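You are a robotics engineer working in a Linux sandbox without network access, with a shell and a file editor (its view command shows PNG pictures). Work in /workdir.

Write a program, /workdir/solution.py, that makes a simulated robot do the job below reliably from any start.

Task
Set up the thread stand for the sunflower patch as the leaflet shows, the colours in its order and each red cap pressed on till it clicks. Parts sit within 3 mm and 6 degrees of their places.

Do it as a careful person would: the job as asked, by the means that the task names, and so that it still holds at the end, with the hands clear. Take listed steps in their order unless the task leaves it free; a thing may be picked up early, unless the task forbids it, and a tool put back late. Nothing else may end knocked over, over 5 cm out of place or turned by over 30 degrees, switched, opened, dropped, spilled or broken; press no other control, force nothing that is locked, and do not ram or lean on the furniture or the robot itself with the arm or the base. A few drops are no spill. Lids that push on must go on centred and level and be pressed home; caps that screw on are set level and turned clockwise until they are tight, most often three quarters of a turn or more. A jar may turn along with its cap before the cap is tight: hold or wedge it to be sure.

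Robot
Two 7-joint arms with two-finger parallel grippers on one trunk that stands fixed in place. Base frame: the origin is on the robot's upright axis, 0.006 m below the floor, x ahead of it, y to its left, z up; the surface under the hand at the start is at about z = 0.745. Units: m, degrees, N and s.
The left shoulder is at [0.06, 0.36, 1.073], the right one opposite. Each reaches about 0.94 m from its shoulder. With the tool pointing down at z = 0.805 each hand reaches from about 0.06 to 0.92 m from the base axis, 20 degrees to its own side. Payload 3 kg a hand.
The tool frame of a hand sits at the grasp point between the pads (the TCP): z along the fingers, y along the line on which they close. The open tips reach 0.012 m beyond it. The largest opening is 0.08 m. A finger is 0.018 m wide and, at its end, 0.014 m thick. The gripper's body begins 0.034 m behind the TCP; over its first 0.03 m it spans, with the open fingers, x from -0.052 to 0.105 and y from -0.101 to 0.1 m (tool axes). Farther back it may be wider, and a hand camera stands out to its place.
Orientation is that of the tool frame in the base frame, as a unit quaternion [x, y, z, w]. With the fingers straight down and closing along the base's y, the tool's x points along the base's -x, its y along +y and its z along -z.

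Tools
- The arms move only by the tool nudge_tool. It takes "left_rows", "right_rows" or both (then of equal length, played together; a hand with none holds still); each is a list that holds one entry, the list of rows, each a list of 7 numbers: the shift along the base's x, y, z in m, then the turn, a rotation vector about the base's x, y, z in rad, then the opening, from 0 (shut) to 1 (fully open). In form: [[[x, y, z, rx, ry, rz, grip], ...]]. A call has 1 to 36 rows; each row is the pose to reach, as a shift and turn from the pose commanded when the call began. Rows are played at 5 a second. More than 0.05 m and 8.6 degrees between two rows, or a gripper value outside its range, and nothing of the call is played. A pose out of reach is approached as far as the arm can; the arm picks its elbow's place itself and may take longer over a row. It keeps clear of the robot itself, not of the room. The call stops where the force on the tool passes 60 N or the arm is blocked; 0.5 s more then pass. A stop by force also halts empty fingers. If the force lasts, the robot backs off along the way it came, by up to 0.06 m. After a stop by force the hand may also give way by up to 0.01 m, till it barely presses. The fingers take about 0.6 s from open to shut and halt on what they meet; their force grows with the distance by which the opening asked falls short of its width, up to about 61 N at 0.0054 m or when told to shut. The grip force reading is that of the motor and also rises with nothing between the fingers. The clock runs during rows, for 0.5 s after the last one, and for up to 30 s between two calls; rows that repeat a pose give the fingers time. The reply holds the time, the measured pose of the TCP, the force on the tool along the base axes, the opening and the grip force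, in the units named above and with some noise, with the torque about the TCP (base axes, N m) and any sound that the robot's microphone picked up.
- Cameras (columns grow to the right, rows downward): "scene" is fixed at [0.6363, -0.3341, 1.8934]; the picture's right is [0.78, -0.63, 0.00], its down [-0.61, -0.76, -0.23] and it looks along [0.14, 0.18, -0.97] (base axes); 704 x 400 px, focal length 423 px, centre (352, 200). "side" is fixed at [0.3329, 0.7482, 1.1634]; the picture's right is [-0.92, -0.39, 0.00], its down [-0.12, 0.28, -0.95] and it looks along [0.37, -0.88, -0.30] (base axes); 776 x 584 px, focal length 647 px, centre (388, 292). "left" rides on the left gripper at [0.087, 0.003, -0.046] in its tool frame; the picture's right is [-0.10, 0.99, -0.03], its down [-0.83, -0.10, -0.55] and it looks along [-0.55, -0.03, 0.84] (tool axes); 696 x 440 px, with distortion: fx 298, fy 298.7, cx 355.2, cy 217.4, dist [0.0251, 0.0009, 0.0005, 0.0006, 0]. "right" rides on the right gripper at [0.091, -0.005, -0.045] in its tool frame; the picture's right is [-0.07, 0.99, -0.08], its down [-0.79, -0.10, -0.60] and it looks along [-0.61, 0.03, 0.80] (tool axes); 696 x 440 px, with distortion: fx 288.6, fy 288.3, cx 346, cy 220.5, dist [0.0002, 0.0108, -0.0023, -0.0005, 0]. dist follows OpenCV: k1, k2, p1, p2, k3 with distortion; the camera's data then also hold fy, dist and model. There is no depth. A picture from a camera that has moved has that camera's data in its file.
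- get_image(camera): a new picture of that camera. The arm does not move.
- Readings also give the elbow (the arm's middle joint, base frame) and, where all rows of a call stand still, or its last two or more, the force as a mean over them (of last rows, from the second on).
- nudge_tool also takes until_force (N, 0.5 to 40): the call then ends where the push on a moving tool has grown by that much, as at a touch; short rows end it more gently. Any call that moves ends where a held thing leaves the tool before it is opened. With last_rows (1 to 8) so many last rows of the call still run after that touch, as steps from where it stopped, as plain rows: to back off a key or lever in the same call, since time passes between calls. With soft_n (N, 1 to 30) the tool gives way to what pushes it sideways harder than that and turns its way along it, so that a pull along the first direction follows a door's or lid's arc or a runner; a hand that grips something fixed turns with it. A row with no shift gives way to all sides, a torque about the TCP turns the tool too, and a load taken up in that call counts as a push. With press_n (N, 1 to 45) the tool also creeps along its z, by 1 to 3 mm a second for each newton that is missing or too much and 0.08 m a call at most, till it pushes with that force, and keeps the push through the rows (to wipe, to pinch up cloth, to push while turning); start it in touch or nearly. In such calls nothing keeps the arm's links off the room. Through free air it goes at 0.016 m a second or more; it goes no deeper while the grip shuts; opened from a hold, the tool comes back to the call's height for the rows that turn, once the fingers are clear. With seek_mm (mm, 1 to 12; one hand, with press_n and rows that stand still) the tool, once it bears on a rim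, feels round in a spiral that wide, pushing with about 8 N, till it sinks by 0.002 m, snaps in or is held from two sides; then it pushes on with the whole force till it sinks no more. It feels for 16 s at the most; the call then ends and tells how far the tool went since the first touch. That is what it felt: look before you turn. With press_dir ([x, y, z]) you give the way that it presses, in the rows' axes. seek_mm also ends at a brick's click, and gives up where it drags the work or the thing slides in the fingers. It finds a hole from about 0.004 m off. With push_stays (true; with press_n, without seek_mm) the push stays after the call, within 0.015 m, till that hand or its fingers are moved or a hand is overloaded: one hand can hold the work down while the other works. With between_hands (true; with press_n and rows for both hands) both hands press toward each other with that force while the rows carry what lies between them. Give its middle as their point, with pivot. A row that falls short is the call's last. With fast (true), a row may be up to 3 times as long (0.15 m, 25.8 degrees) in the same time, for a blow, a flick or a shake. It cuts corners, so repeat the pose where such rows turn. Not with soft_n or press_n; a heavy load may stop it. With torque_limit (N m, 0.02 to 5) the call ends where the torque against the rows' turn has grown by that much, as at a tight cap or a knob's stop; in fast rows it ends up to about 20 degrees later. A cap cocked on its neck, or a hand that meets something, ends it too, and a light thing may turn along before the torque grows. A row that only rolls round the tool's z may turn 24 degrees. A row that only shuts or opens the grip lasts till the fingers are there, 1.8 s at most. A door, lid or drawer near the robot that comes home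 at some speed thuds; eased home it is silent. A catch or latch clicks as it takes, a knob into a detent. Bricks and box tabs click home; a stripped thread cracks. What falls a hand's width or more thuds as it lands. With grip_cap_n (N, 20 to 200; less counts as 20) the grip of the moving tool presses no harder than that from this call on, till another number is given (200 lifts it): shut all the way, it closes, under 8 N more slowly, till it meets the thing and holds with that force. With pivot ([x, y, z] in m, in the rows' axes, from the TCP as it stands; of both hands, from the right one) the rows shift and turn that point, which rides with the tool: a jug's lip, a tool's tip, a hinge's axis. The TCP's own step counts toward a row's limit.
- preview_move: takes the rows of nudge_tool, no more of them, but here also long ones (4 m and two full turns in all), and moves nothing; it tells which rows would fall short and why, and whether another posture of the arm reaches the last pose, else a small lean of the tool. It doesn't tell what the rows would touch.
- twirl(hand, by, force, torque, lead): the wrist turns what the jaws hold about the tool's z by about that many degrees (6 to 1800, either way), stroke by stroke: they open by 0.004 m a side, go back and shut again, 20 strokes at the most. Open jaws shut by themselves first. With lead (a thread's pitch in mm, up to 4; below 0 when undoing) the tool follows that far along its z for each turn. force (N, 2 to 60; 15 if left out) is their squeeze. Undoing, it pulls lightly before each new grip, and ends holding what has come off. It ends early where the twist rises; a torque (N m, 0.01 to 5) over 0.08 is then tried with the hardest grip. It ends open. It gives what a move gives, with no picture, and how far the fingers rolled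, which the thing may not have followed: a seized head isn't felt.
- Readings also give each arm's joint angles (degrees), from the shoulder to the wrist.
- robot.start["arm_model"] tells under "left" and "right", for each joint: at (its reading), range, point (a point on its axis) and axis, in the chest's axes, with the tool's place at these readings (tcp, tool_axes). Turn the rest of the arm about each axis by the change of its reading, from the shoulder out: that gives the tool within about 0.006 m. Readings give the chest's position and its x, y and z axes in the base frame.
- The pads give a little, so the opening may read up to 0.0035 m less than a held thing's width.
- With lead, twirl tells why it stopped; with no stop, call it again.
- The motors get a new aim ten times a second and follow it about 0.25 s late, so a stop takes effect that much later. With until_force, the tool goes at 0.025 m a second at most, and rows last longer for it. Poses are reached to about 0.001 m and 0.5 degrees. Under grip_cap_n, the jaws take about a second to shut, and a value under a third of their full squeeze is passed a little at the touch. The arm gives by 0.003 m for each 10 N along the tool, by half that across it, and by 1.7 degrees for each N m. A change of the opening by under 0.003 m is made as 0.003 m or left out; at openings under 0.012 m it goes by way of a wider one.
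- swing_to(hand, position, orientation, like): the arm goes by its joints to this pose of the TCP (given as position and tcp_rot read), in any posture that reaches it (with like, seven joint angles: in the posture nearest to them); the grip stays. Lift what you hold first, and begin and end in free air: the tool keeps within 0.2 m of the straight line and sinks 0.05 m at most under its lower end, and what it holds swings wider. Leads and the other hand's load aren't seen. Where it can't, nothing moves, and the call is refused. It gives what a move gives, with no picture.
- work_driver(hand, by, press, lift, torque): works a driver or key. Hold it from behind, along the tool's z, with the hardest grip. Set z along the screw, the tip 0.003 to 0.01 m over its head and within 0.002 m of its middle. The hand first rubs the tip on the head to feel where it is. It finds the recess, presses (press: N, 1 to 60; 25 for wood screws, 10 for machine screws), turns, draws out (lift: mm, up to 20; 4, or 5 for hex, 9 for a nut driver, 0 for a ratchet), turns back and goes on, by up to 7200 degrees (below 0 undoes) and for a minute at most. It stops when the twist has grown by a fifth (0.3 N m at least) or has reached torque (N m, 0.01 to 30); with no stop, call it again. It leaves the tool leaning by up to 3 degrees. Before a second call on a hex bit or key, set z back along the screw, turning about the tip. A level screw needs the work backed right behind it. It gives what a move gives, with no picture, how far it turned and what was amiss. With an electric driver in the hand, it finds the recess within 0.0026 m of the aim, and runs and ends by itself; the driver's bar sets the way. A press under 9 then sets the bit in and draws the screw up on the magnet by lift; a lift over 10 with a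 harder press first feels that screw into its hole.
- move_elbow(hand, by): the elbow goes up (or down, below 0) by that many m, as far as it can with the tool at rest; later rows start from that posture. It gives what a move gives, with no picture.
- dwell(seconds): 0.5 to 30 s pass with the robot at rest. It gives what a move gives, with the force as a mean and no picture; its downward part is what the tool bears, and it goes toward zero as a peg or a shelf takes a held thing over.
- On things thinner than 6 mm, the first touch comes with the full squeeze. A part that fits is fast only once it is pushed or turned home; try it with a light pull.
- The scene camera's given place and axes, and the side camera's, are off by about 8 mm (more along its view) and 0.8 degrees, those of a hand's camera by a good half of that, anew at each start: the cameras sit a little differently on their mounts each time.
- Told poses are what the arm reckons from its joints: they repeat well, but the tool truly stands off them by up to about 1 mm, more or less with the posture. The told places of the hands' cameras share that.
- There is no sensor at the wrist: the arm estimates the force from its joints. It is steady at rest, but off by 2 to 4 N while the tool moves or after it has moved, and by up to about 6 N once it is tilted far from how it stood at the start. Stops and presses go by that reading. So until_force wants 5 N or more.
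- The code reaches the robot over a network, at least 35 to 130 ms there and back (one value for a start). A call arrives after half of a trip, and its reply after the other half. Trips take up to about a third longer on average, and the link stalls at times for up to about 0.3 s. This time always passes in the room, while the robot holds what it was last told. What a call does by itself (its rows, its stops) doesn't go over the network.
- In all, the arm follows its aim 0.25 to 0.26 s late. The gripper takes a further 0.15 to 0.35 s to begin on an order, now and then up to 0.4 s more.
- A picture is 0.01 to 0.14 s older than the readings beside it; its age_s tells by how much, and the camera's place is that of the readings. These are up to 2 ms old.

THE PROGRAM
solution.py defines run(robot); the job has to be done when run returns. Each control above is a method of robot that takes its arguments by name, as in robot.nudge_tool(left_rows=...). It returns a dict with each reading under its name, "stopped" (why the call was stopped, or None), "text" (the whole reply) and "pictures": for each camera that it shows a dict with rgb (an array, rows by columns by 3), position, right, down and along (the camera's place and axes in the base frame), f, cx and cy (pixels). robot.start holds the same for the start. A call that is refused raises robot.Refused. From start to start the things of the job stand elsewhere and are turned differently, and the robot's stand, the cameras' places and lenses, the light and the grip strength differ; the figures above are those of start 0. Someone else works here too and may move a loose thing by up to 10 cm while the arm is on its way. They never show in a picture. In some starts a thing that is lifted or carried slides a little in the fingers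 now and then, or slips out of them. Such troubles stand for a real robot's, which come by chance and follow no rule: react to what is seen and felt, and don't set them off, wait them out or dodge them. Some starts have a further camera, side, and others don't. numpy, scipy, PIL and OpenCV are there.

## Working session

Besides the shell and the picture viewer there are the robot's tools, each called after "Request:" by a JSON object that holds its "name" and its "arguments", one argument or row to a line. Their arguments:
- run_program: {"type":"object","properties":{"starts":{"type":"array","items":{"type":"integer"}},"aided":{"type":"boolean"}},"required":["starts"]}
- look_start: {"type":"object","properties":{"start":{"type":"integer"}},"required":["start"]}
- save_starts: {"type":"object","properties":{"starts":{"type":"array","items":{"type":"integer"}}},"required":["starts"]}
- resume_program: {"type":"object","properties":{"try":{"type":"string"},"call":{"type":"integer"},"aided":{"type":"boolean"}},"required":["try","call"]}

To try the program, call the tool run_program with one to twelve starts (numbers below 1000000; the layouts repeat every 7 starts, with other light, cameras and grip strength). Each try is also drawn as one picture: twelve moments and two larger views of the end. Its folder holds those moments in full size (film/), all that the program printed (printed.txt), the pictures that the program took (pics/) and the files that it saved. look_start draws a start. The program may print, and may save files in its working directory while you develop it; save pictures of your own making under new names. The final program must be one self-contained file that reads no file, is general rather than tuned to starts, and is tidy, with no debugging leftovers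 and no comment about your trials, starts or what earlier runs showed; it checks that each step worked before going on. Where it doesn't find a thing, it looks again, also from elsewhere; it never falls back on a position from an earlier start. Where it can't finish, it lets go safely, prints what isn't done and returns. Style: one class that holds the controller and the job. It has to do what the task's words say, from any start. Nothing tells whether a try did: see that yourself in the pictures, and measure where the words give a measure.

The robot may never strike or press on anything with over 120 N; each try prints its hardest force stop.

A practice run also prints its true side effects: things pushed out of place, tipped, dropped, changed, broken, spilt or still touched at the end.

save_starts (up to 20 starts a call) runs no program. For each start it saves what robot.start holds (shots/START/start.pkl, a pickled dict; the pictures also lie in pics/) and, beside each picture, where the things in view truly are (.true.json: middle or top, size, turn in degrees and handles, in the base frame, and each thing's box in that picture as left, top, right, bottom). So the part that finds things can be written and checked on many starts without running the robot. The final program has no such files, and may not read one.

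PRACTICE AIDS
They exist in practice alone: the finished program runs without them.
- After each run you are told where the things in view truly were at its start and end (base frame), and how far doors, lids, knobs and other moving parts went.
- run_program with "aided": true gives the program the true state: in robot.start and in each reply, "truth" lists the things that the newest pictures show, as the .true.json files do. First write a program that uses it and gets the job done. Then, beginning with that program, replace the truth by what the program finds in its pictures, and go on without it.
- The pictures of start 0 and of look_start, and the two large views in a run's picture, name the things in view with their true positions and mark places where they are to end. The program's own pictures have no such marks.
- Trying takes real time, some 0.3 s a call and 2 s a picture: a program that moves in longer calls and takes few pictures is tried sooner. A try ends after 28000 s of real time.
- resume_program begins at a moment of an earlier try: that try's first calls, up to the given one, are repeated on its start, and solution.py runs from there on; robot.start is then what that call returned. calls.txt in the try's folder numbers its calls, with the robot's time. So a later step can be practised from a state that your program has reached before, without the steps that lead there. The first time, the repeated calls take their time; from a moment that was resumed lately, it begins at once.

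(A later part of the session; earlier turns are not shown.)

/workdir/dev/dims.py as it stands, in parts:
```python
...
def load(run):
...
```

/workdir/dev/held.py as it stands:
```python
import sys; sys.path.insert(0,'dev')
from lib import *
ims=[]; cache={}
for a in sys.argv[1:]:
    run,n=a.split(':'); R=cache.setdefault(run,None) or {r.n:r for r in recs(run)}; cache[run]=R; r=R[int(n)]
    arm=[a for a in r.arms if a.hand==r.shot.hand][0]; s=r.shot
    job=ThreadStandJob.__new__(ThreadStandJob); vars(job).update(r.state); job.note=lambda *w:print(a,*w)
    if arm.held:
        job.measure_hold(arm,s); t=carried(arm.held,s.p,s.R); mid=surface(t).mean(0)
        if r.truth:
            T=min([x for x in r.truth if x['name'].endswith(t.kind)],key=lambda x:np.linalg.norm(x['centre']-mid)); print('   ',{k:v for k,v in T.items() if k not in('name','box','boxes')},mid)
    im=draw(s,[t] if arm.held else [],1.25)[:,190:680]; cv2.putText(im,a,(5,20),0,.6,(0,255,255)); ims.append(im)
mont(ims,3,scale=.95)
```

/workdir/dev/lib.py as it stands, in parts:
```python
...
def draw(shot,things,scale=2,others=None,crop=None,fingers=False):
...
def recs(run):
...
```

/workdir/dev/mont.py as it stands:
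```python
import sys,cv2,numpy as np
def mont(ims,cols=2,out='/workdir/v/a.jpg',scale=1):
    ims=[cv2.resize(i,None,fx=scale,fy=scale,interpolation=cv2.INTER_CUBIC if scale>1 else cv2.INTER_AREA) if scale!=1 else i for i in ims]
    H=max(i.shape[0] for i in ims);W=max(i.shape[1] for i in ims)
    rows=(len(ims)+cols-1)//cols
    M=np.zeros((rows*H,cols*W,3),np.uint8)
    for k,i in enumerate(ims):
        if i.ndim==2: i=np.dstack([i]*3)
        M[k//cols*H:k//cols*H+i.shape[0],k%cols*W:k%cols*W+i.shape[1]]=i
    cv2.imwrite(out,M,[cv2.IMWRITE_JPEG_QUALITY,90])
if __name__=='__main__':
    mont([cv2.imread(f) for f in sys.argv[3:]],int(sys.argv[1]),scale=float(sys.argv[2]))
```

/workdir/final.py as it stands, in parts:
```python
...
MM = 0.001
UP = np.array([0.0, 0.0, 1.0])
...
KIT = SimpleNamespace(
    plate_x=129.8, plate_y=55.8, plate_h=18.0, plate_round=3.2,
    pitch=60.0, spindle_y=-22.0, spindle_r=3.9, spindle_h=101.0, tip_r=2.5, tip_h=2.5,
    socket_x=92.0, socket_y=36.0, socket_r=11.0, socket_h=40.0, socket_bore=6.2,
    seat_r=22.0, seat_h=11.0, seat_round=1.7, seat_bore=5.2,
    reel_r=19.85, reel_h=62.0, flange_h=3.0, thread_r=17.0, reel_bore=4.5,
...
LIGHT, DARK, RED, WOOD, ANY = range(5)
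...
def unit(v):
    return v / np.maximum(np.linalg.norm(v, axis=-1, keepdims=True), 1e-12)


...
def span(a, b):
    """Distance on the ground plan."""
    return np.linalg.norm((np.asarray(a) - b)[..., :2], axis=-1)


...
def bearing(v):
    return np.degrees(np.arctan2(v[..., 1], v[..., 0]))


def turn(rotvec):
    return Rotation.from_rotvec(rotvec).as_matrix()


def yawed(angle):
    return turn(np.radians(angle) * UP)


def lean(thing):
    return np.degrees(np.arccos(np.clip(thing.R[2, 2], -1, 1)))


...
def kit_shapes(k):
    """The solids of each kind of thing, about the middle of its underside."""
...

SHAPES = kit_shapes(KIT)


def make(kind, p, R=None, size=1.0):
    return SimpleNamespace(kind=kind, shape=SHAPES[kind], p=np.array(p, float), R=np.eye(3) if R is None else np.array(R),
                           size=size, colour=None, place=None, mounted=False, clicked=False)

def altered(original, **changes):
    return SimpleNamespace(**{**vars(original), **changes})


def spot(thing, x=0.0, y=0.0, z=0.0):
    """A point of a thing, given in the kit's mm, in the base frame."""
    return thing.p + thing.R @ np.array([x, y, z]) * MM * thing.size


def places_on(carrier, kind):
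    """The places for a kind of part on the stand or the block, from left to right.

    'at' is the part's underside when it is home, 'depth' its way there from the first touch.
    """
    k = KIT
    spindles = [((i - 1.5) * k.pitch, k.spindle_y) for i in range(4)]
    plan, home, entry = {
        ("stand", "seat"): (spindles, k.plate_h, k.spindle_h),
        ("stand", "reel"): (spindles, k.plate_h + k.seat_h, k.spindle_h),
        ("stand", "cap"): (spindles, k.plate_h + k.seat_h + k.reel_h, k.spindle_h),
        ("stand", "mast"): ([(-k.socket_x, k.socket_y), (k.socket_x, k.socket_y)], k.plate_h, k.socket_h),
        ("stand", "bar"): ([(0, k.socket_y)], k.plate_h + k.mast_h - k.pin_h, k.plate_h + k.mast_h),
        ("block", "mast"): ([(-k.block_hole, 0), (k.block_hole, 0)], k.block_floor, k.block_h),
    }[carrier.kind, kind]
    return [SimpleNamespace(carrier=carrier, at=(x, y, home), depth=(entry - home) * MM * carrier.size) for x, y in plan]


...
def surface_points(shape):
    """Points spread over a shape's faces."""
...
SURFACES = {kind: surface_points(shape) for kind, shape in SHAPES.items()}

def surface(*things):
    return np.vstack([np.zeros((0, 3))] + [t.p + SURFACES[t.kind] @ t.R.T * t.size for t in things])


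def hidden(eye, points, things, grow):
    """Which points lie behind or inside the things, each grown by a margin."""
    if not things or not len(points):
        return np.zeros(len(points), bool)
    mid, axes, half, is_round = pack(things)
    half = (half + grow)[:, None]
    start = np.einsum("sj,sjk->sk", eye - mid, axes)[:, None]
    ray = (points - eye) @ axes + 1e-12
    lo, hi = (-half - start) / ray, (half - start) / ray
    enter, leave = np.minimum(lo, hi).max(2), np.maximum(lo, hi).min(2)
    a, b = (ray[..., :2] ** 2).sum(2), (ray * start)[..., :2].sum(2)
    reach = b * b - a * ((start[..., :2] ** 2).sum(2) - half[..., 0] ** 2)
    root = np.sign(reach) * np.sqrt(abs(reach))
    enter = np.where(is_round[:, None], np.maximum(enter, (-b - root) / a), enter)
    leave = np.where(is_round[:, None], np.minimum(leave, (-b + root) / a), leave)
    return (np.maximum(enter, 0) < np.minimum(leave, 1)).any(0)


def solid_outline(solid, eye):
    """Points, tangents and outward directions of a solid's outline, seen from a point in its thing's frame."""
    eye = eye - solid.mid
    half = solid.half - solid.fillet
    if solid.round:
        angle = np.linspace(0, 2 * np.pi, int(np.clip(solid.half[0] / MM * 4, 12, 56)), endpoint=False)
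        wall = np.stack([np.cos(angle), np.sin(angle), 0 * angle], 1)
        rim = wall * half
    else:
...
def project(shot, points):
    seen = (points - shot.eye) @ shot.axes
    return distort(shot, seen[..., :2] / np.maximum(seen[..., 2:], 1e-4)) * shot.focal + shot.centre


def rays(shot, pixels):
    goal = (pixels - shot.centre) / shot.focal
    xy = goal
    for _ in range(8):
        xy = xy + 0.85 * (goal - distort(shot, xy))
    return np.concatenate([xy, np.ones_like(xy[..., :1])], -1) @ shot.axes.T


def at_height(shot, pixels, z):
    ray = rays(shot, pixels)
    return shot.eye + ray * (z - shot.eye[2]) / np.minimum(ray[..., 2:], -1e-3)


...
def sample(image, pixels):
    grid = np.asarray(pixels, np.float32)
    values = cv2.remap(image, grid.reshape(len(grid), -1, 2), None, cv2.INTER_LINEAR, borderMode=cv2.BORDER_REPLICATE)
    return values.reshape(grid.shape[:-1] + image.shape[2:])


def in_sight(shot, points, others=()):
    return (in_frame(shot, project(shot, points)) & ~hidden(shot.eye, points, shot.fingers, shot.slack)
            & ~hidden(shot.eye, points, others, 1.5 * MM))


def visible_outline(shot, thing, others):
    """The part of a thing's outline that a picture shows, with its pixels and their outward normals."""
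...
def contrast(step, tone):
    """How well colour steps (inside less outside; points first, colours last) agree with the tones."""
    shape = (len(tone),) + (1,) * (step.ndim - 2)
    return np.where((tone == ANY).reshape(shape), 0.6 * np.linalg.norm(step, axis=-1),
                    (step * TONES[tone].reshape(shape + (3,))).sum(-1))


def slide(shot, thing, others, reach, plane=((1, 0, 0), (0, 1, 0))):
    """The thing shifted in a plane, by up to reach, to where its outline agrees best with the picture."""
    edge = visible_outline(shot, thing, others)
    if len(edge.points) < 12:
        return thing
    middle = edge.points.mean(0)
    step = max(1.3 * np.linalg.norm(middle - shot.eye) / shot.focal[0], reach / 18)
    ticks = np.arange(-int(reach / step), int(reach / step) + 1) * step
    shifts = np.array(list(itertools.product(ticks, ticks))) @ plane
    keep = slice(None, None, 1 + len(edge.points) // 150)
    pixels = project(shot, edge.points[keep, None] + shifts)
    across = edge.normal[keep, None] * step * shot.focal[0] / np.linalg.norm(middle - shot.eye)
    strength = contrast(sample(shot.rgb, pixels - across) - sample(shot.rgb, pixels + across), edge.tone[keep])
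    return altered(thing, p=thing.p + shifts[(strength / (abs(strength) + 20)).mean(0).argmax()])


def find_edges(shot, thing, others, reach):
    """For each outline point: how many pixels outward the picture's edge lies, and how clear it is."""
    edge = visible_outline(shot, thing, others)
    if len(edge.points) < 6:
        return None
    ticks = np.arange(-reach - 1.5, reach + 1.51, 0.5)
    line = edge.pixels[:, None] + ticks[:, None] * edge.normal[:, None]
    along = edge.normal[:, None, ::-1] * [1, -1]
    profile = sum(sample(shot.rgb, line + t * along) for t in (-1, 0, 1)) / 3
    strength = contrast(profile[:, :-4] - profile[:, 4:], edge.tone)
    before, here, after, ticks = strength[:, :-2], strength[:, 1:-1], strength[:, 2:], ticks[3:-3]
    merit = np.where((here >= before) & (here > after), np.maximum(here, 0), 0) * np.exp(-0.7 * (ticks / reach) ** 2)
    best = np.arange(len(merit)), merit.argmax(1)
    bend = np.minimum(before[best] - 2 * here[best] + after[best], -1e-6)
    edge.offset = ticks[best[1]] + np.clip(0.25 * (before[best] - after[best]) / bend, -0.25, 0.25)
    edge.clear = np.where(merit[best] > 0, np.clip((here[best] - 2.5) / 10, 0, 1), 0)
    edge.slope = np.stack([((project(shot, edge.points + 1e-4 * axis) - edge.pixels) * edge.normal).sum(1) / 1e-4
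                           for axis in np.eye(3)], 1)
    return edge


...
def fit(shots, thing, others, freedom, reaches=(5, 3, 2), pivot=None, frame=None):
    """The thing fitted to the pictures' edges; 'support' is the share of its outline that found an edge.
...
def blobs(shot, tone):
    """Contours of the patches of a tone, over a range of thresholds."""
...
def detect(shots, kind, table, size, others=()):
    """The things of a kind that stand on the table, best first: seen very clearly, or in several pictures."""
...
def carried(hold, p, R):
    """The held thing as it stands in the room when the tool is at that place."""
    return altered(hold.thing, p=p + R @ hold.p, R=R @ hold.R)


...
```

View /workdir/v/a.jpg

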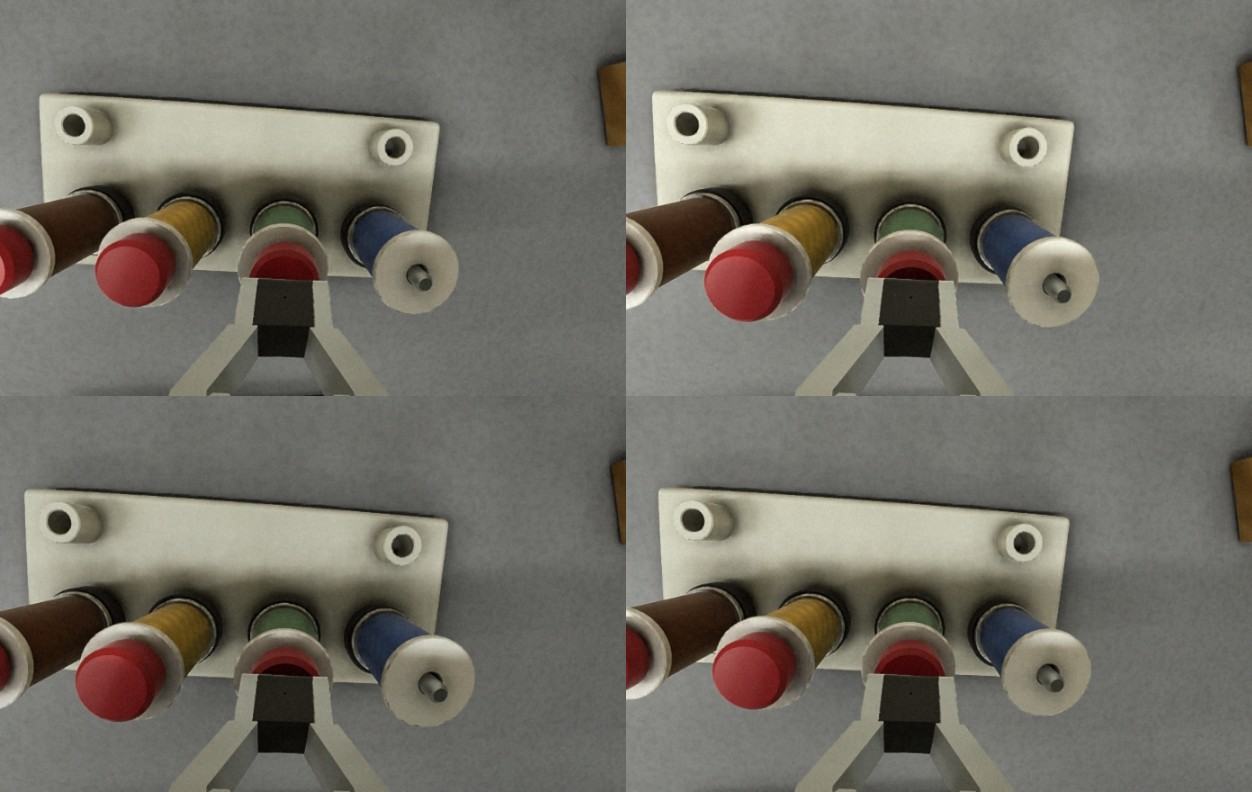

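```bash
cd /workdir && python3 dev/held.py 008_start11:206 008_start6:213 008_start18:140 008_start19:79 008_start11:80 008_start2:230 >/dev/null; cat > dev/heldset.py <<'E'
# collects all pictures with a held thing, and the truth
import sys; sys.path.insert(0,'dev')
from lib import *
import os
D=pickle.load(open('dev/held.pkl','rb')) if os.path.exists('dev/held.pkl') else {}
for d in sys.argv[1:]:
    run=d.split('/')[-1]; last=None
    for r in recs(run):
        arm=[a for a in r.arms if a.hand==r.shot.hand][0]; s=r.shot
        if not arm.held: last=None; continue
        if last is None: last=arm.held
        t=carried(last,s.p,s.R); S=surface(t); mid=spot(t,0,0,{'seat':5.5,'reel':31,'cap':6.5,'mast':78,'bar':6.5}[t.kind])
        c=[x for x in r.truth or [] if x['name'].endswith(t.kind)]
        T=min(c,key=lambda x:np.linalg.norm(x['centre']-mid)) if c else None
        D[f'{run}:{r.n}']=SimpleNamespace(file=r.file,shot=altered(s,rgb=None),hold=last,first=last is arm.held,T=T,things=[x for x in r.things if x is not arm.held.thing],table=r.table)
        if T:
            e=(T['centre']-mid)/MM
            if last is arm.held and (np.linalg.norm(e)>2.2 or abs(T['tilt']-lean(t))>2): print(run,r.n,t.kind,'base',e.round(0),'tool',(e@s.R).round(0),'tilt',T['tilt'],round(lean(t)))
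pickle.dump(D,open('dev/held.pkl','wb')); print(len(D))
E
python3 dev/heldset.py runs/006_* runs/008_*
```

```text
008_start11 206 mast base [-2. -0.  0.] tool [-1. -0. -2.] tilt 0 0
008_start14 165 cap base [-0.  0. -3.] tool [-2.  0.  3.] tilt 0 1
008_start15 32 seat base [-0. -1.  2.] tool [ 1.  1. -2.] tilt 0 0
008_start15 44 seat base [ 1. -0.  3.] tool [ 2.  0. -2.] tilt 0 0
008_start15 56 seat base [-0. -1.  3.] tool [ 1.  1. -2.] tilt 0 0
008_start15 69 seat base [-1.  1.  2.] tool [ 0. -1. -2.] tilt 0 0
008_start15 168 cap base [ 1. -0.  2.] tool [ 2.  0. -2.] tilt 0 0
008_start17 87 seat base [  -0.   -4. -140.] tool [-62.   3. 125.] tilt 0 0
008_start17 162 reel base [-1.  2.  0.] tool [-2. -1. -1.] tilt 0 0
008_start18 140 reel base [ 7. -5. -6.] tool [6. 0. 9.] tilt 19 0
008_start2 104 reel base [ 1. -1.  2.] tool [ 2.  1. -2.] tilt 0 0
008_start8 61 seat base [-0. -1.  2.] tool [ 1.  1. -2.] tilt 0 0
008_start8 111 reel base [ 1. -1.  2.] tool [ 0.  1. -2.] tilt 0 0
008_start8 154 cap base [-0. -1.  2.] tool [ 1.  1. -2.] tilt 0 0
008_start8 191 cap base [-0. -0.  2.] tool [ 1.  0. -2.] tilt 1 0
008_start8 222 mast base [ 1. -1.  1.] tool [ 1.  2. -1.] tilt 0 0
008_start8 235 mast base [ 0. -0.  2.] tool [ 1.  0. -2.] tilt 0 0
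008_start9 96 reel base [ -11.   16. -151.] tool [-54. -19. 141.] tilt 90 0
275
```

View /workdir/v/a.jpg

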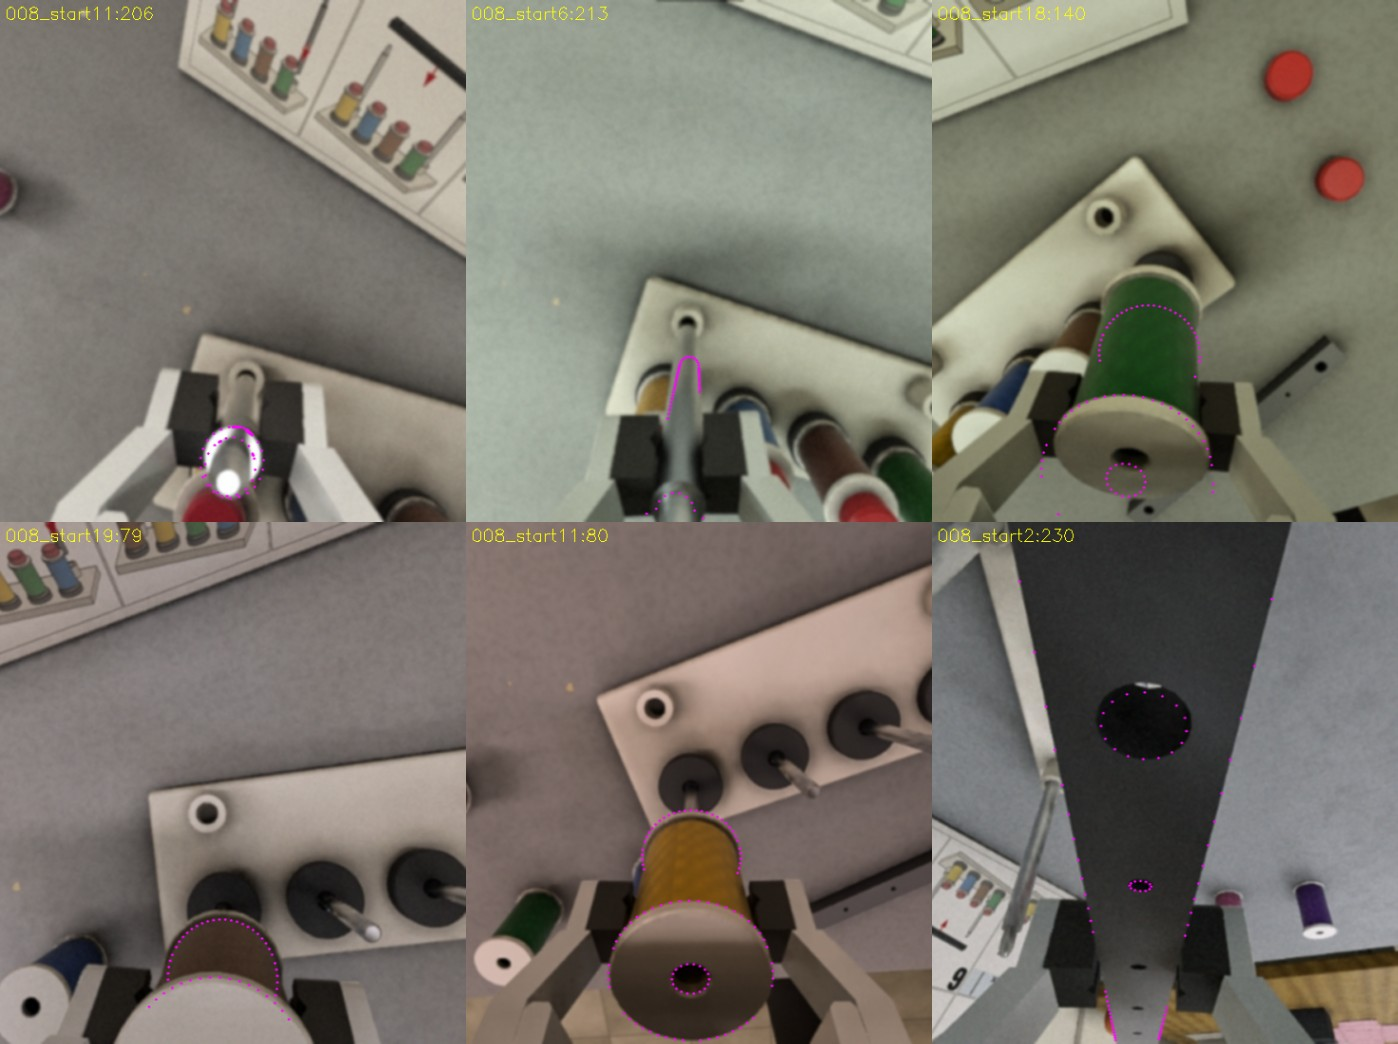

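```bash
cd /workdir && s(){ sed -n "/#$2 /,/#$3 /p" runs/$1/log.txt | sed -e "s/q\[[^]]*\]//; s/'press_dir': \[0, 0, -1\]//" | cut -c1-190; }; s 008_start2 175 180; s 008_start18 137 139; s 008_start9 93 97; s 008_start17 244 246; grep -h press_n runs/008_*/log.txt | python3 -c "
import sys,re,collections
d=collections.defaultdict(list)
for l in sys.stdin:
    d[re.search(r'press_n.: (\d+)',l).group(1),'snap' in l].append(round(float(re.search(r'F\[.*?, .*?, (.*?)\]',l).group(1))))
for k,v in d.items(): print(k,sorted(v))"; grep -c snap runs/008_*/log.txt | tr '\n' ' '; python3 -c "import cv2;print(cv2.__version__,cv2.createLineSegmentDetector())"
```

```text
  #175 nudge r t=377.2 n=12 d=[  0.1  -0.5 -33.9] {'until_force': 6} -> [0.7495, -0.0998, 0.8566] F[0.4, -0.3, 1.7] w0.0/20.7  stopped in row 11 (right hand): the force on the tool changed b
  #176 nudge r t=379.2 n=7 d=[0. 0. 0.] {'press_n': 20, } -> [0.7499, -0.0996, 0.8561] F[-2.4, -3.9, 20.4] w0.0/20.7   
  #177 nudge r t=380.2 n=7 d=[0. 0. 0.] {'press_n': 32, } -> [0.7505, -0.0988, 0.8556] F[-0.1, 2.0, 2.3] w0.01/0.2  stopped in row 3 (right hand): the force on the tool passed its limit at 6
  #178 nudge r t=382.3 n=7 d=[0. 0. 0.] {'press_n': 5, } -> [0.7509, -0.1, 0.8553] F[-1.1, 0.9, 4.5] w0.0/0.1   ['stops so far: 1, the hardest at 60 N']
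[29] pressed True [ 1.7752 -0.2832  1.8278]
  #179 nudge r t=383.9 n=5 d=[ 0.  0. 50.]  -> [0.7506, -0.0991, 0.9027] F[-1.7, 0.5, -0.3] w0.0/0.0   ['stops so far: 1, the hardest at 60 N']
  #180 nudge r t=387.5 n=13 d=[ -35.6 -392.2  -89.8]  -> [0.7153, -0.492, 0.8138] F[-0.1, 0.9, 0.1] w0.037/0.1   ['stops so far: 1, the hardest at 60 N']
  #137 nudge l t=294.8 n=2 d=[0. 0. 0.] {'grip_cap_n': 40} -> [0.676, 0.2026, 0.7907] F[0.1, 1.3, 0.0] w0.0348/21.8   
[36] gripped reel 34.8000 38.4580 [0.0837 0.0583 0.4226]
  #138 nudge l t=296.1 n=4 d=[ 0.  0. 20.]  -> [0.676, 0.2028, 0.8105] F[0.1, 0.6, -1.8] w0.0348/22.1   
  #139 nudge l t=301.9 n=24 d=[  76.7 -325.9  100.1]  -> [0.7526, -0.1236, 0.9103] F[-0.5, -0.2, 0.1] w0.0348/22.1   
  #93 nudge l t=214.6 n=2 d=[0. 0. 0.] {'grip_cap_n': 40} -> [0.7834, 0.2488, 0.7804] F[-0.9, -0.3, 0.6] w0.0356/38.9   
[24] gripped reel 35.6000 39.1065 [ 0.13   -0.2152  0.0272]
  #94 nudge l t=216.0 n=4 d=[ 0.  0. 20.]  -> [0.783, 0.249, 0.8] F[-1.6, 0.7, -0.5] w0.0356/38.2   
  #95 nudge l t=219.3 n=23 d=[   2.3 -303.1  101.6]  -> [0.7859, 0.1314, 0.9202] F[-1.4, 0.0, -0.5] w0.0196/0.0  stopped in row 12 (left hand): the held thing left the tool; the commanded po
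  #96 look left
[25] hold reel [ -4.3542  -2.0942 -10.1509] [ 0.0032  5.1555 -0.0016] 0.0548 0.1579 0.4587
[25] measure stand [-0.9802 -1.5999 -0.4369] 0.8238 0.6235
  #97 nudge l t=222.5 n=12 d=[   6.1 -193.4   -8.8]  -> [0.7917, -0.0621, 0.9117] F[-1.2, -1.1, 0.1] w0.0/36.5   
  #244 nudge r t=506.2 n=2 d=[0. 0. 0.] {'grip_cap_n': 40} -> [0.8663, -0.3584, 0.8705] F[2.0, -1.0, 0.2] w0.0119/36.9   
[44] gripped mast 11.9000 11.5747 [-0.3148  0.3301 -0.4536]
  #245 nudge r t=508.1 n=7 d=[ 0.  0. 40.]  -> [0.8664, -0.3591, 0.9104] F[-0.9, -0.6, -1.6] w0.0119/37.6   
  #246 nudge r t=509.9 n=30 d=[-29.5 418.6  14. ]  -> [0.8659, -0.3585, 0.9935] F[0.5, -1.7, -0.3] w0.0/28.1  stopped in row 5 (right hand): the held thing left the tool; the commanded pose 
('20', False) [19, 19, 19, 19, 19, 19, 19, 20, 20, 20, 20, 20, 20, 20, 20, 20, 20, 20, 20, 20, 20, 20, 21, 21, 21]
('32', True) [2, 30, 31, 31, 31, 31, 32, 32, 32, 32, 32, 32, 32, 32, 32, 32, 32, 32, 32, 33]
('5', False) [4, 4, 4, 4, 4, 4, 4, 5, 5, 5, 5, 5, 5, 5, 5, 5, 5, 5, 5, 5, 5, 5, 5, 5, 5, 5, 5, 5, 5, 5, 6, 6, 6, 6, 6, 6, 6, 6, 6, 6]
('32', False) [31, 31, 32, 32, 32]
('45', True) [44, 44, 45, 45, 45]
('20', True) [19, 19, 19, 19, 20, 20, 20, 20, 20, 20, 20, 20, 21, 21, 21]
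runs/008_start11/log.txt:4 runs/008_start12/log.txt:4 runs/008_start14/log.txt:4 runs/008_start15/log.txt:4 runs/008_start17/log.txt:4 runs/008_start18/log.txt:4 runs/008_start19/log.txt:0 runs/008_start2/log.txt:4 runs/008_start5/log.txt:4 runs/008_start6/log.txt:4 runs/008_start8/log.txt:4 runs/008_start9/log.txt:0 4.12.0 < cv2.LineSegmentDetector 0x7f1efa15cc10>
```

```bash
cd /workdir && python3 - <<'E'
import sys; sys.path.insert(0,'dev')
from lib import *
ims=[]
for run,ns in(('008_start11',(219,221)),('008_start9',(101,107)),('008_start17',(249,251))):
    R=recs(run); print([r.n for r in R][-9:])
    for r in R:
        if r.n in ns: ims.append(cv2.imread(r.file))
    print([(t['name'],t['centre'],t['yaw'],t['tilt'],t['size']) for t in R[-1].truth if t['tilt']>0])
mont(ims,2)
E
```

```text
[187, 192, 201, 206, 209, 212, 217, 219, 221]
[('guide mast', [0.92, 0.125, 0.754], 37.0, 90, [0.012, 0.012, 0.151])]
[91, 96, 100, 103, 106, 108, 110, 113, 115]
[('brown embroidery reel', [0.774, 0.148, 0.756], -50.0, 90, [0.039, 0.038, 0.061])]
[206, 211, 216, 224, 229, 234, 242, 249, 251]
[('guide mast', [0.868, -0.363, 0.822], -175.0, 5, [0.012, 0.012, 0.155])]
```

View /workdir/v/a.jpg

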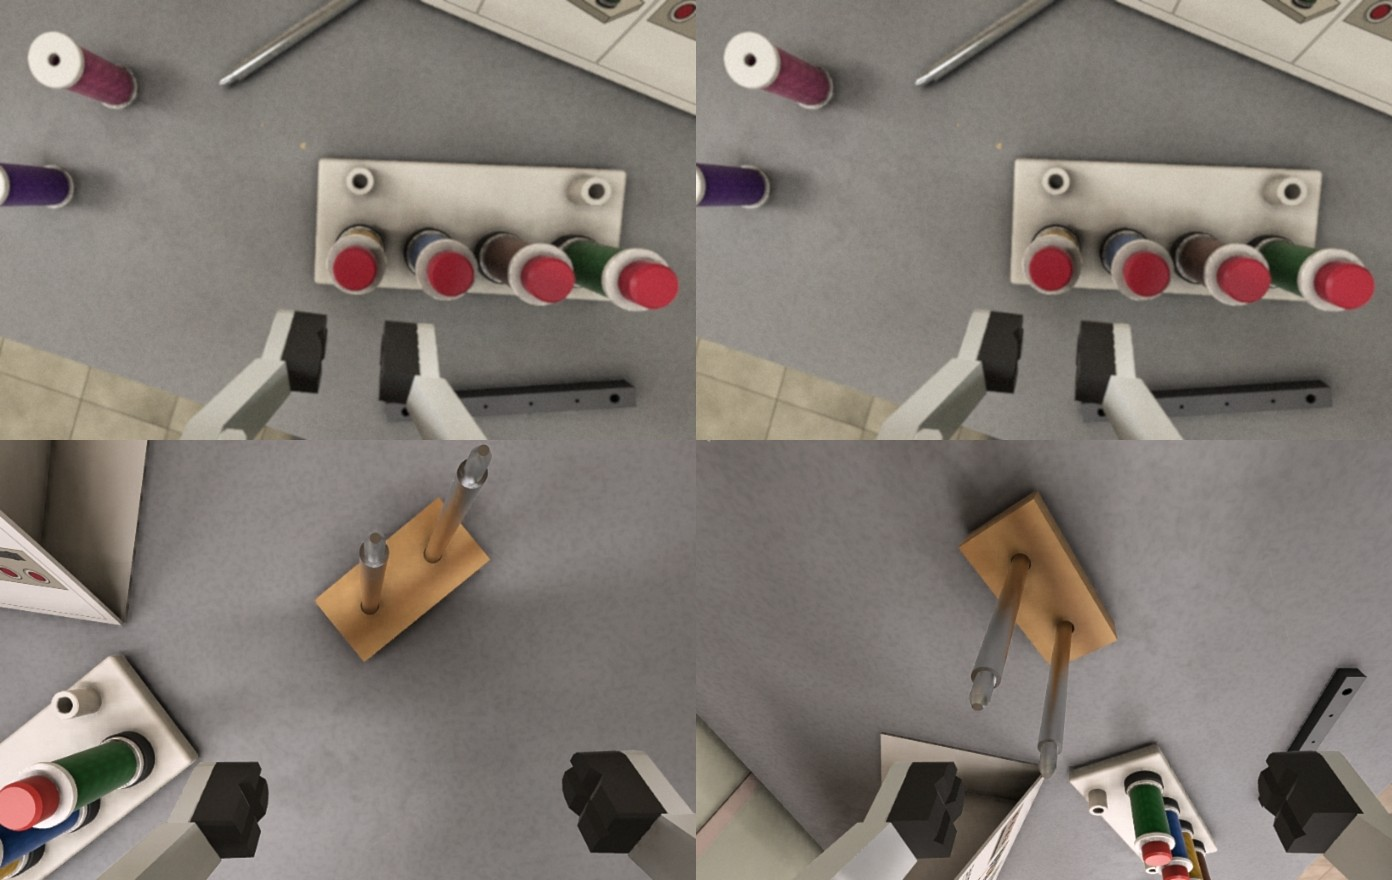

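```bash
cd /workdir && cat > dev/ed.py <<'E'
def sub(f,a,b,n=1):
    s=open(f).read(); assert s.count(a)>=1,(f,a); s=s.replace(a,b) if n==0 else s.replace(a,b,n); open(f,'w').write(s)
def between(f,a,b,new):
    s=open(f).read(); i=s.index(a); j=s.index(b,i+1) if b else len(s); open(f,'w').write(s[:i]+new+s[j:])
HD,G,V,D,F,A,J,P,T,H,RN=['src/'+n+'.py' for n in('10_head','20_geometry','30_vision','35_detect','37_fallen','40_arm','50_job','55_plan','58_track','60_handle','90_run')]
E
python3 - <<'E'
import sys; sys.path.insert(0,'dev')
from ed import *
# ---- geometry
sub(G,'''def lean(thing):''','''def pointing(axis):
    """Axes whose z is the given direction and whose y is level."""
    return yawed(bearing(axis)) @ turn([0, np.arccos(np.clip(axis[2], -1, 1)), 0])


def lean(thing):''')
sub(G,'''SHAPES = kit_shapes(KIT)
''','''SHAPES = kit_shapes(KIT)
# The parts in the order of the leaflet's steps, with their half sizes in mm.
PARTS = {"seat": (KIT.seat_r, KIT.seat_r, KIT.seat_h / 2), "reel": (KIT.reel_r, KIT.reel_r, KIT.reel_h / 2),
         "cap": (KIT.cap_r, KIT.cap_r, KIT.cap_h / 2), "mast": (KIT.mast_r, KIT.mast_r, KIT.mast_h / 2),
         "bar": (KIT.bar_x, KIT.bar_y, KIT.bar_h / 2)}
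''')
sub(G,'''def places_on(''','''def middle(part):
    return spot(part, z=PARTS[part.kind][2])


def posed(part, centre, R):
    """A part with its middle at a point, and with these axes."""
    return altered(part, p=centre - R[:, 2] * PARTS[part.kind][2] * MM * part.size, R=R)


def flipped(part):
    return posed(part, middle(part), part.R * [1, -1, -1])


def places_on(''')
between(G,'def surface(*things)','def hidden(','''def surface(*things):
    points = [SURFACES[t.kind] if t.kind in SURFACES else surface_points(t.shape) for t in things]
    return np.vstack([np.zeros((0, 3))] + [t.p + local @ t.R.T * t.size for t, local in zip(things, points)])


''')
sub(G,'''def solid_outline(''','''def inside(point, things, grow):
    return hidden(point + 1e-5, point[None], things, grow)[0]


def solid_outline(''')
# ---- vision
between(V,'def slide(','def find_edges(','''def slide(shots, thing, others, reach, axes=((1, 0, 0), (0, 1, 0))):
    """The thing shifted along one or two axes, by up to reach, to where its outline has the best 'score'."""
    edges = [e for e in (visible_outline(shot, thing, others) for shot in shots) if len(e.points) >= 12]
    if not edges:
        return altered(thing, score=0.0)
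    pixel_sizes = [np.linalg.norm(e.points.mean(0) - e.shot.eye) / e.shot.focal[0] for e in edges]
    step = max(1.3 * min(pixel_sizes), reach / (18 if len(axes) > 1 else 80))
    ticks = np.arange(-int(reach / step), int(reach / step) + 1) * step
    shifts = np.array(list(itertools.product(ticks, repeat=len(axes)))) @ axes
    score = 0
    for edge, pixel_size in zip(edges, pixel_sizes):
        keep = slice(None, None, 1 + len(edge.points) // 150)
        pixels, rgb = project(edge.shot, edge.points[keep, None] + shifts), edge.shot.rgb
        across = edge.normal[keep, None] * max(step / pixel_size, 1.3)
        strength = contrast(sample(rgb, pixels - across) - sample(rgb, pixels + across), edge.tone[keep])
        score += (strength / (abs(strength) + 20)).sum(0) / (len(pixels) + 10) / len(shots)
    return altered(thing, p=thing.p + shifts[score.argmax()], score=score.max())


''')
sub(D,'slide(shot,','slide([shot],',0)
open(F,'w').write('''# ---------------------------------------------------------------- finding fallen parts

def blob_middles(shots, part, table):
    """Points where rays through patches of a round part's tone and size meet, the best attested first."""
    tones = {"seat": [DARK], "reel": [DARK, WOOD], "cap": [RED]}[part.kind]
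    bundles, points = [], np.zeros((0, 3))
    for shot in shots:
        pixels = []
        for contour in (contour for tone in tones for contour in blobs(shot, tone)):
            centre, sides, _ = cv2.minAreaRect(contour)
            depth = (at_height(shot, np.array(centre), table) - shot.eye) @ shot.axes[:, 2]
            if 1 < max(sides) * depth / shot.focal[0] / (PARTS[part.kind][0] * MM) < 4.5:
                pixels.append(centre)
        bundles.append((shot.eye, unit(rays(shot, np.reshape(pixels, (-1, 2))))))
    for (eye_a, a), (eye_b, b) in itertools.combinations(bundles, 2):
        normal = np.cross(a[:, None], b)
        along = np.cross(b, normal) @ (eye_b - eye_a) / np.maximum((normal ** 2).sum(2), 1e-9)
        meeting = eye_a + along[..., None] * a[:, None]
        close = (abs(unit(normal) @ (eye_b - eye_a)) < 8 * MM) & (abs(meeting[..., 2] - table - 0.05) < 0.065)
        points = np.vstack([points, meeting[close]])
    while len(points):
        near = np.linalg.norm(points[:, None] - points, axis=2) < 0.012
        group = near[near.sum(1).argmax()]
        yield points[group].mean(0)
        points = points[~group]


def round_guesses(shots, part, others, table):
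    """A round part in all attitudes, wherever something of its tone lies that is not accounted for."""
    axes = [yawed(angle) @ turn([0, np.radians(tilt), 0]) @ UP
            for tilt, turns in ((0, 1), (22, 360), (45, 360), (68, 360), (90, 180)) for angle in range(0, turns, 20)]
    unknown = (point for point in blob_middles(shots, part, table) if not inside(point, others, 2 * MM))
    for point, axis in itertools.product(itertools.islice(unknown, 6), axes):
        guess = posed(part, point, pointing(axis))
        guess.p += max(table - surface(guess)[:, 2].min(), 0) * UP
        yield slide(shots, guess, others, 0.01)


def straight_edges(shot, others, table):
    """The ends, in pixels, of a picture's longest straight edges but for those of known things."""
    found = cv2.createLineSegmentDetector().detect(shot.rgb.mean(2).astype(np.uint8))[0]
    ends = np.zeros((0, 2, 2)) if found is None else found.reshape(-1, 2, 2).astype(float)
    lengths = np.linalg.norm(ends[:, 0] - ends[:, 1], axis=1)
    ground = at_height(shot, np.linspace(ends[:, 0], ends[:, 1], 7), table + 0.022)
    known = hidden(shot.eye, ground.reshape(-1, 3), others + shot.fingers, 3 * MM).reshape(7, -1).mean(0) > 0.7
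    return [ends[i] for i in np.argsort(-lengths) if lengths[i] > 25 and not known[i]][:40]


def rod_lines(shots, others, table):
    """Middles and directions of the straight edges on or above the table that are not accounted for."""
    edges = [straight_edges(shot, others, table) for shot in shots]
    pieces = [at_height(shot, ends, table + 6 * MM) for shot, found in zip(shots, edges) for ends in found]
    for (a, edges_a), (b, edges_b) in itertools.combinations(zip(shots, edges), 2):
        rays_a, rays_b = ([unit(rays(shot, ends)) for ends in found] for shot, found in ((a, edges_a), (b, edges_b)))
        for ray_a, ray_b in itertools.product(rays_a, rays_b):
            normal = unit(np.cross(*ray_b))
            piece = a.eye + ray_a * ((b.eye - a.eye) @ normal / (ray_a @ normal + 1e-9))[:, None]
            overlap = np.linalg.norm(unit(piece.mean(0) - b.eye) - unit(ray_b.mean(0))) < np.linalg.norm(ray_b[0] - ray_b[1]) / 2
            if overlap and abs(piece[:, 2] - table - 0.085).max() < 0.09 and piece[:, 2].max() > table + 0.012:
                pieces.append(piece)
    lines = []
    for a, b in sorted(pieces, key=lambda piece: -np.linalg.norm(piece[0] - piece[1])):
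        new = all(np.linalg.norm(np.cross([a - p, b - p], axis), axis=1).max() > 6 * MM for p, axis in lines)
        if new and 0.03 < np.linalg.norm(a - b) < 0.23 and not inside((a + b) / 2, others, 2 * MM):
            lines.append(((a + b) / 2, unit(b - a)))
    return lines


def rod_guesses(shots, part, others, table):
    """A mast or the bar along each straight edge, either way round or on either face."""
    for point, axis in rod_lines(shots, others, table)[:80]:
        if part.kind == "mast":
            attitudes = [pointing(axis), pointing(-axis)]
        else:
            attitudes = [pointing(axis) @ yawed(angle) @ turn([0, -np.pi / 2, 0]) for angle in (0, 90)]
        for R in attitudes:
            guess = slide(shots, posed(part, point, R), others, 0.01, pointing(axis).T[:2])
            yield slide(shots, guess, others, 0.08, [axis])


def hole_shows(shots, cap, others):
    """Whether the middle of a cap's upper face is dark, so that it truly is the underside; None if unseen."""
    points = np.array([spot(cap, x, y, KIT.cap_h) for x, y in ((0, 0), (9, 0), (0, 9), (-9, 0), (0, -9))])
    shades = [sample(shot.rgb, project(shot, points))[:, 0] for shot in shots
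              if unit(shot.eye - points[0]) @ cap.R[:, 2] > 0.3 and in_sight(shot, points, others).all()]
    return bool(np.mean([shade[0] / np.median(shade[1:]) for shade in shades]) < 0.8) if shades else None


def right_way_up(shots, part, others):
    """A part whose outline is the same upside down, with its axis as it truly points, or else upward."""
    if part.kind == "mast":
        return part
    part = flipped(part) if lean(part) > 90 else part
    if part.kind == "cap" and (hole_shows(shots, part, others) or hole_shows(shots, flipped(part), others) is False):
        return flipped(part)
    return part


def find_fallen(shots, part, others, table, hints):
    """The places and attitudes in which several pictures show a part, the clearest first."""
    guesser = rod_guesses if part.kind in ("mast", "bar") else round_guesses
    guessed = sorted(guesser(shots, part, others, table), key=lambda guess: -guess.score)
    found = []
    for seen in [*hints, *guessed[:12]]:
        long_axis = seen.R[:, 0 if part.kind == "bar" else 2]
        for reaches in ((5, 4, 3), (3, 2, 2)):
            seen = slide(shots, seen, others, 0.012, [long_axis])
            seen = fit(shots, seen, others, (5, 5, 5, 8, 8, 8, 0), reaches, middle(seen))
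        seen = slide(shots, seen, others, 0)
        if surface(seen)[:, 2].min() > table - 3 * MM and not inside(middle(seen) + 5 * MM * seen.R[:, 1], others, 0):
            found.append(right_way_up(shots, seen, others))
    return sorted(found, key=lambda seen: -seen.score * seen.support)


''')
sub(H,'slide(shot,','slide([shot],',0)
E
cat > dev/fallen.py <<'E'
import sys; sys.path.insert(0,'dev')
from lib import *
ims=[]
for a in sys.argv[1:]:
    run,kind,ns=a.split(':'); ns=list(map(int,ns.split(','))); R=[r for r in recs(run) if r.n in ns]; r=R[-1]
    shots=[x.shot for x in R]; TT=[t for x in R for t in x.truth or [] if t['name'].endswith(kind)]
    cand=[t for t in r.things if t.kind==kind and t.colour not in('pink','purple')]
    part=max(cand,key=lambda t:min(np.linalg.norm(middle(t)-x['centre']) for x in TT)*(span(t.p,shots[0].p)<.25)); others=[t for t in r.things if t is not part]
    t0=time.time(); F=find_fallen(shots,part,others,r.table,[]); print(a,'%.1fs'%(time.time()-t0),{(*t['centre'],t['tilt']) for t in TT if t['tilt']})
    for f in F[:12:2]: print('   ',middle(f),'lean %.0f dir %.0f score %.2f sup %.2f share %.2f'%(lean(f),bearing(f.R[:,2]),f.score,f.support,f.share))
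    ims+=[draw(s,F[:1],2,others,crop=(middle(F[0]),115)) for s in shots] if F else []
mont(ims,3)
E
OMP_NUM_THREADS=1 python3 dev/fallen.py 008_start11:mast:217,219 008_start9:reel:100,103,106 008_start17:mast:249,251
```

```text
008_start11:mast:217,219 1.3s {(0.92, 0.125, 0.754, 90)}
    [ 0.865  -0.0048  0.9122] lean 93 dir -107 score 0.29 sup 0.37 share 0.79
    [ 0.754  -0.1494  0.7703] lean 82 dir 177 score 0.09 sup 0.42 share 0.61
008_start9:reel:100,103,106 9.0s {(0.774, 0.148, 0.756, 90)}
    [0.7737 0.148  0.7571] lean 89 dir -138 score 0.40 sup 0.63 share 1.00
    [0.7831 0.1428 0.7556] lean 87 dir -156 score 0.30 sup 0.26 share 1.00
    [0.7824 0.1455 0.7681] lean 72 dir -157 score 0.17 sup 0.23 share 1.00
    [0.7797 0.1441 0.778 ] lean 44 dir 19 score 0.15 sup 0.16 share 1.00
    [ 0.7624 -0.1472  0.8395] lean 64 dir 139 score 0.12 sup 0.18 share 1.00
    [0.7861 0.1305 0.7908] lean 88 dir 16 score 0.12 sup 0.11 share 1.00
008_start17:mast:249,251 1.0s {(0.868, -0.363, 0.822, 5)}
    [ 0.9931 -0.0768  0.7446] lean 85 dir 57 score 0.52 sup 0.82 share 0.53
    [ 0.7834 -0.079   0.7842] lean 101 dir 104 score 0.50 sup 0.59 share 1.00
    [ 0.7778 -0.061   0.7831] lean 78 dir -75 score 0.49 sup 0.47 share 1.00
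    [ 1.0315 -0.2113  0.7434] lean 90 dir 149 score 0.41 sup 0.50 share 0.76
    [ 0.9319 -0.2368  0.8341] lean 37 dir -95 score 0.42 sup 0.46 share 1.00
```

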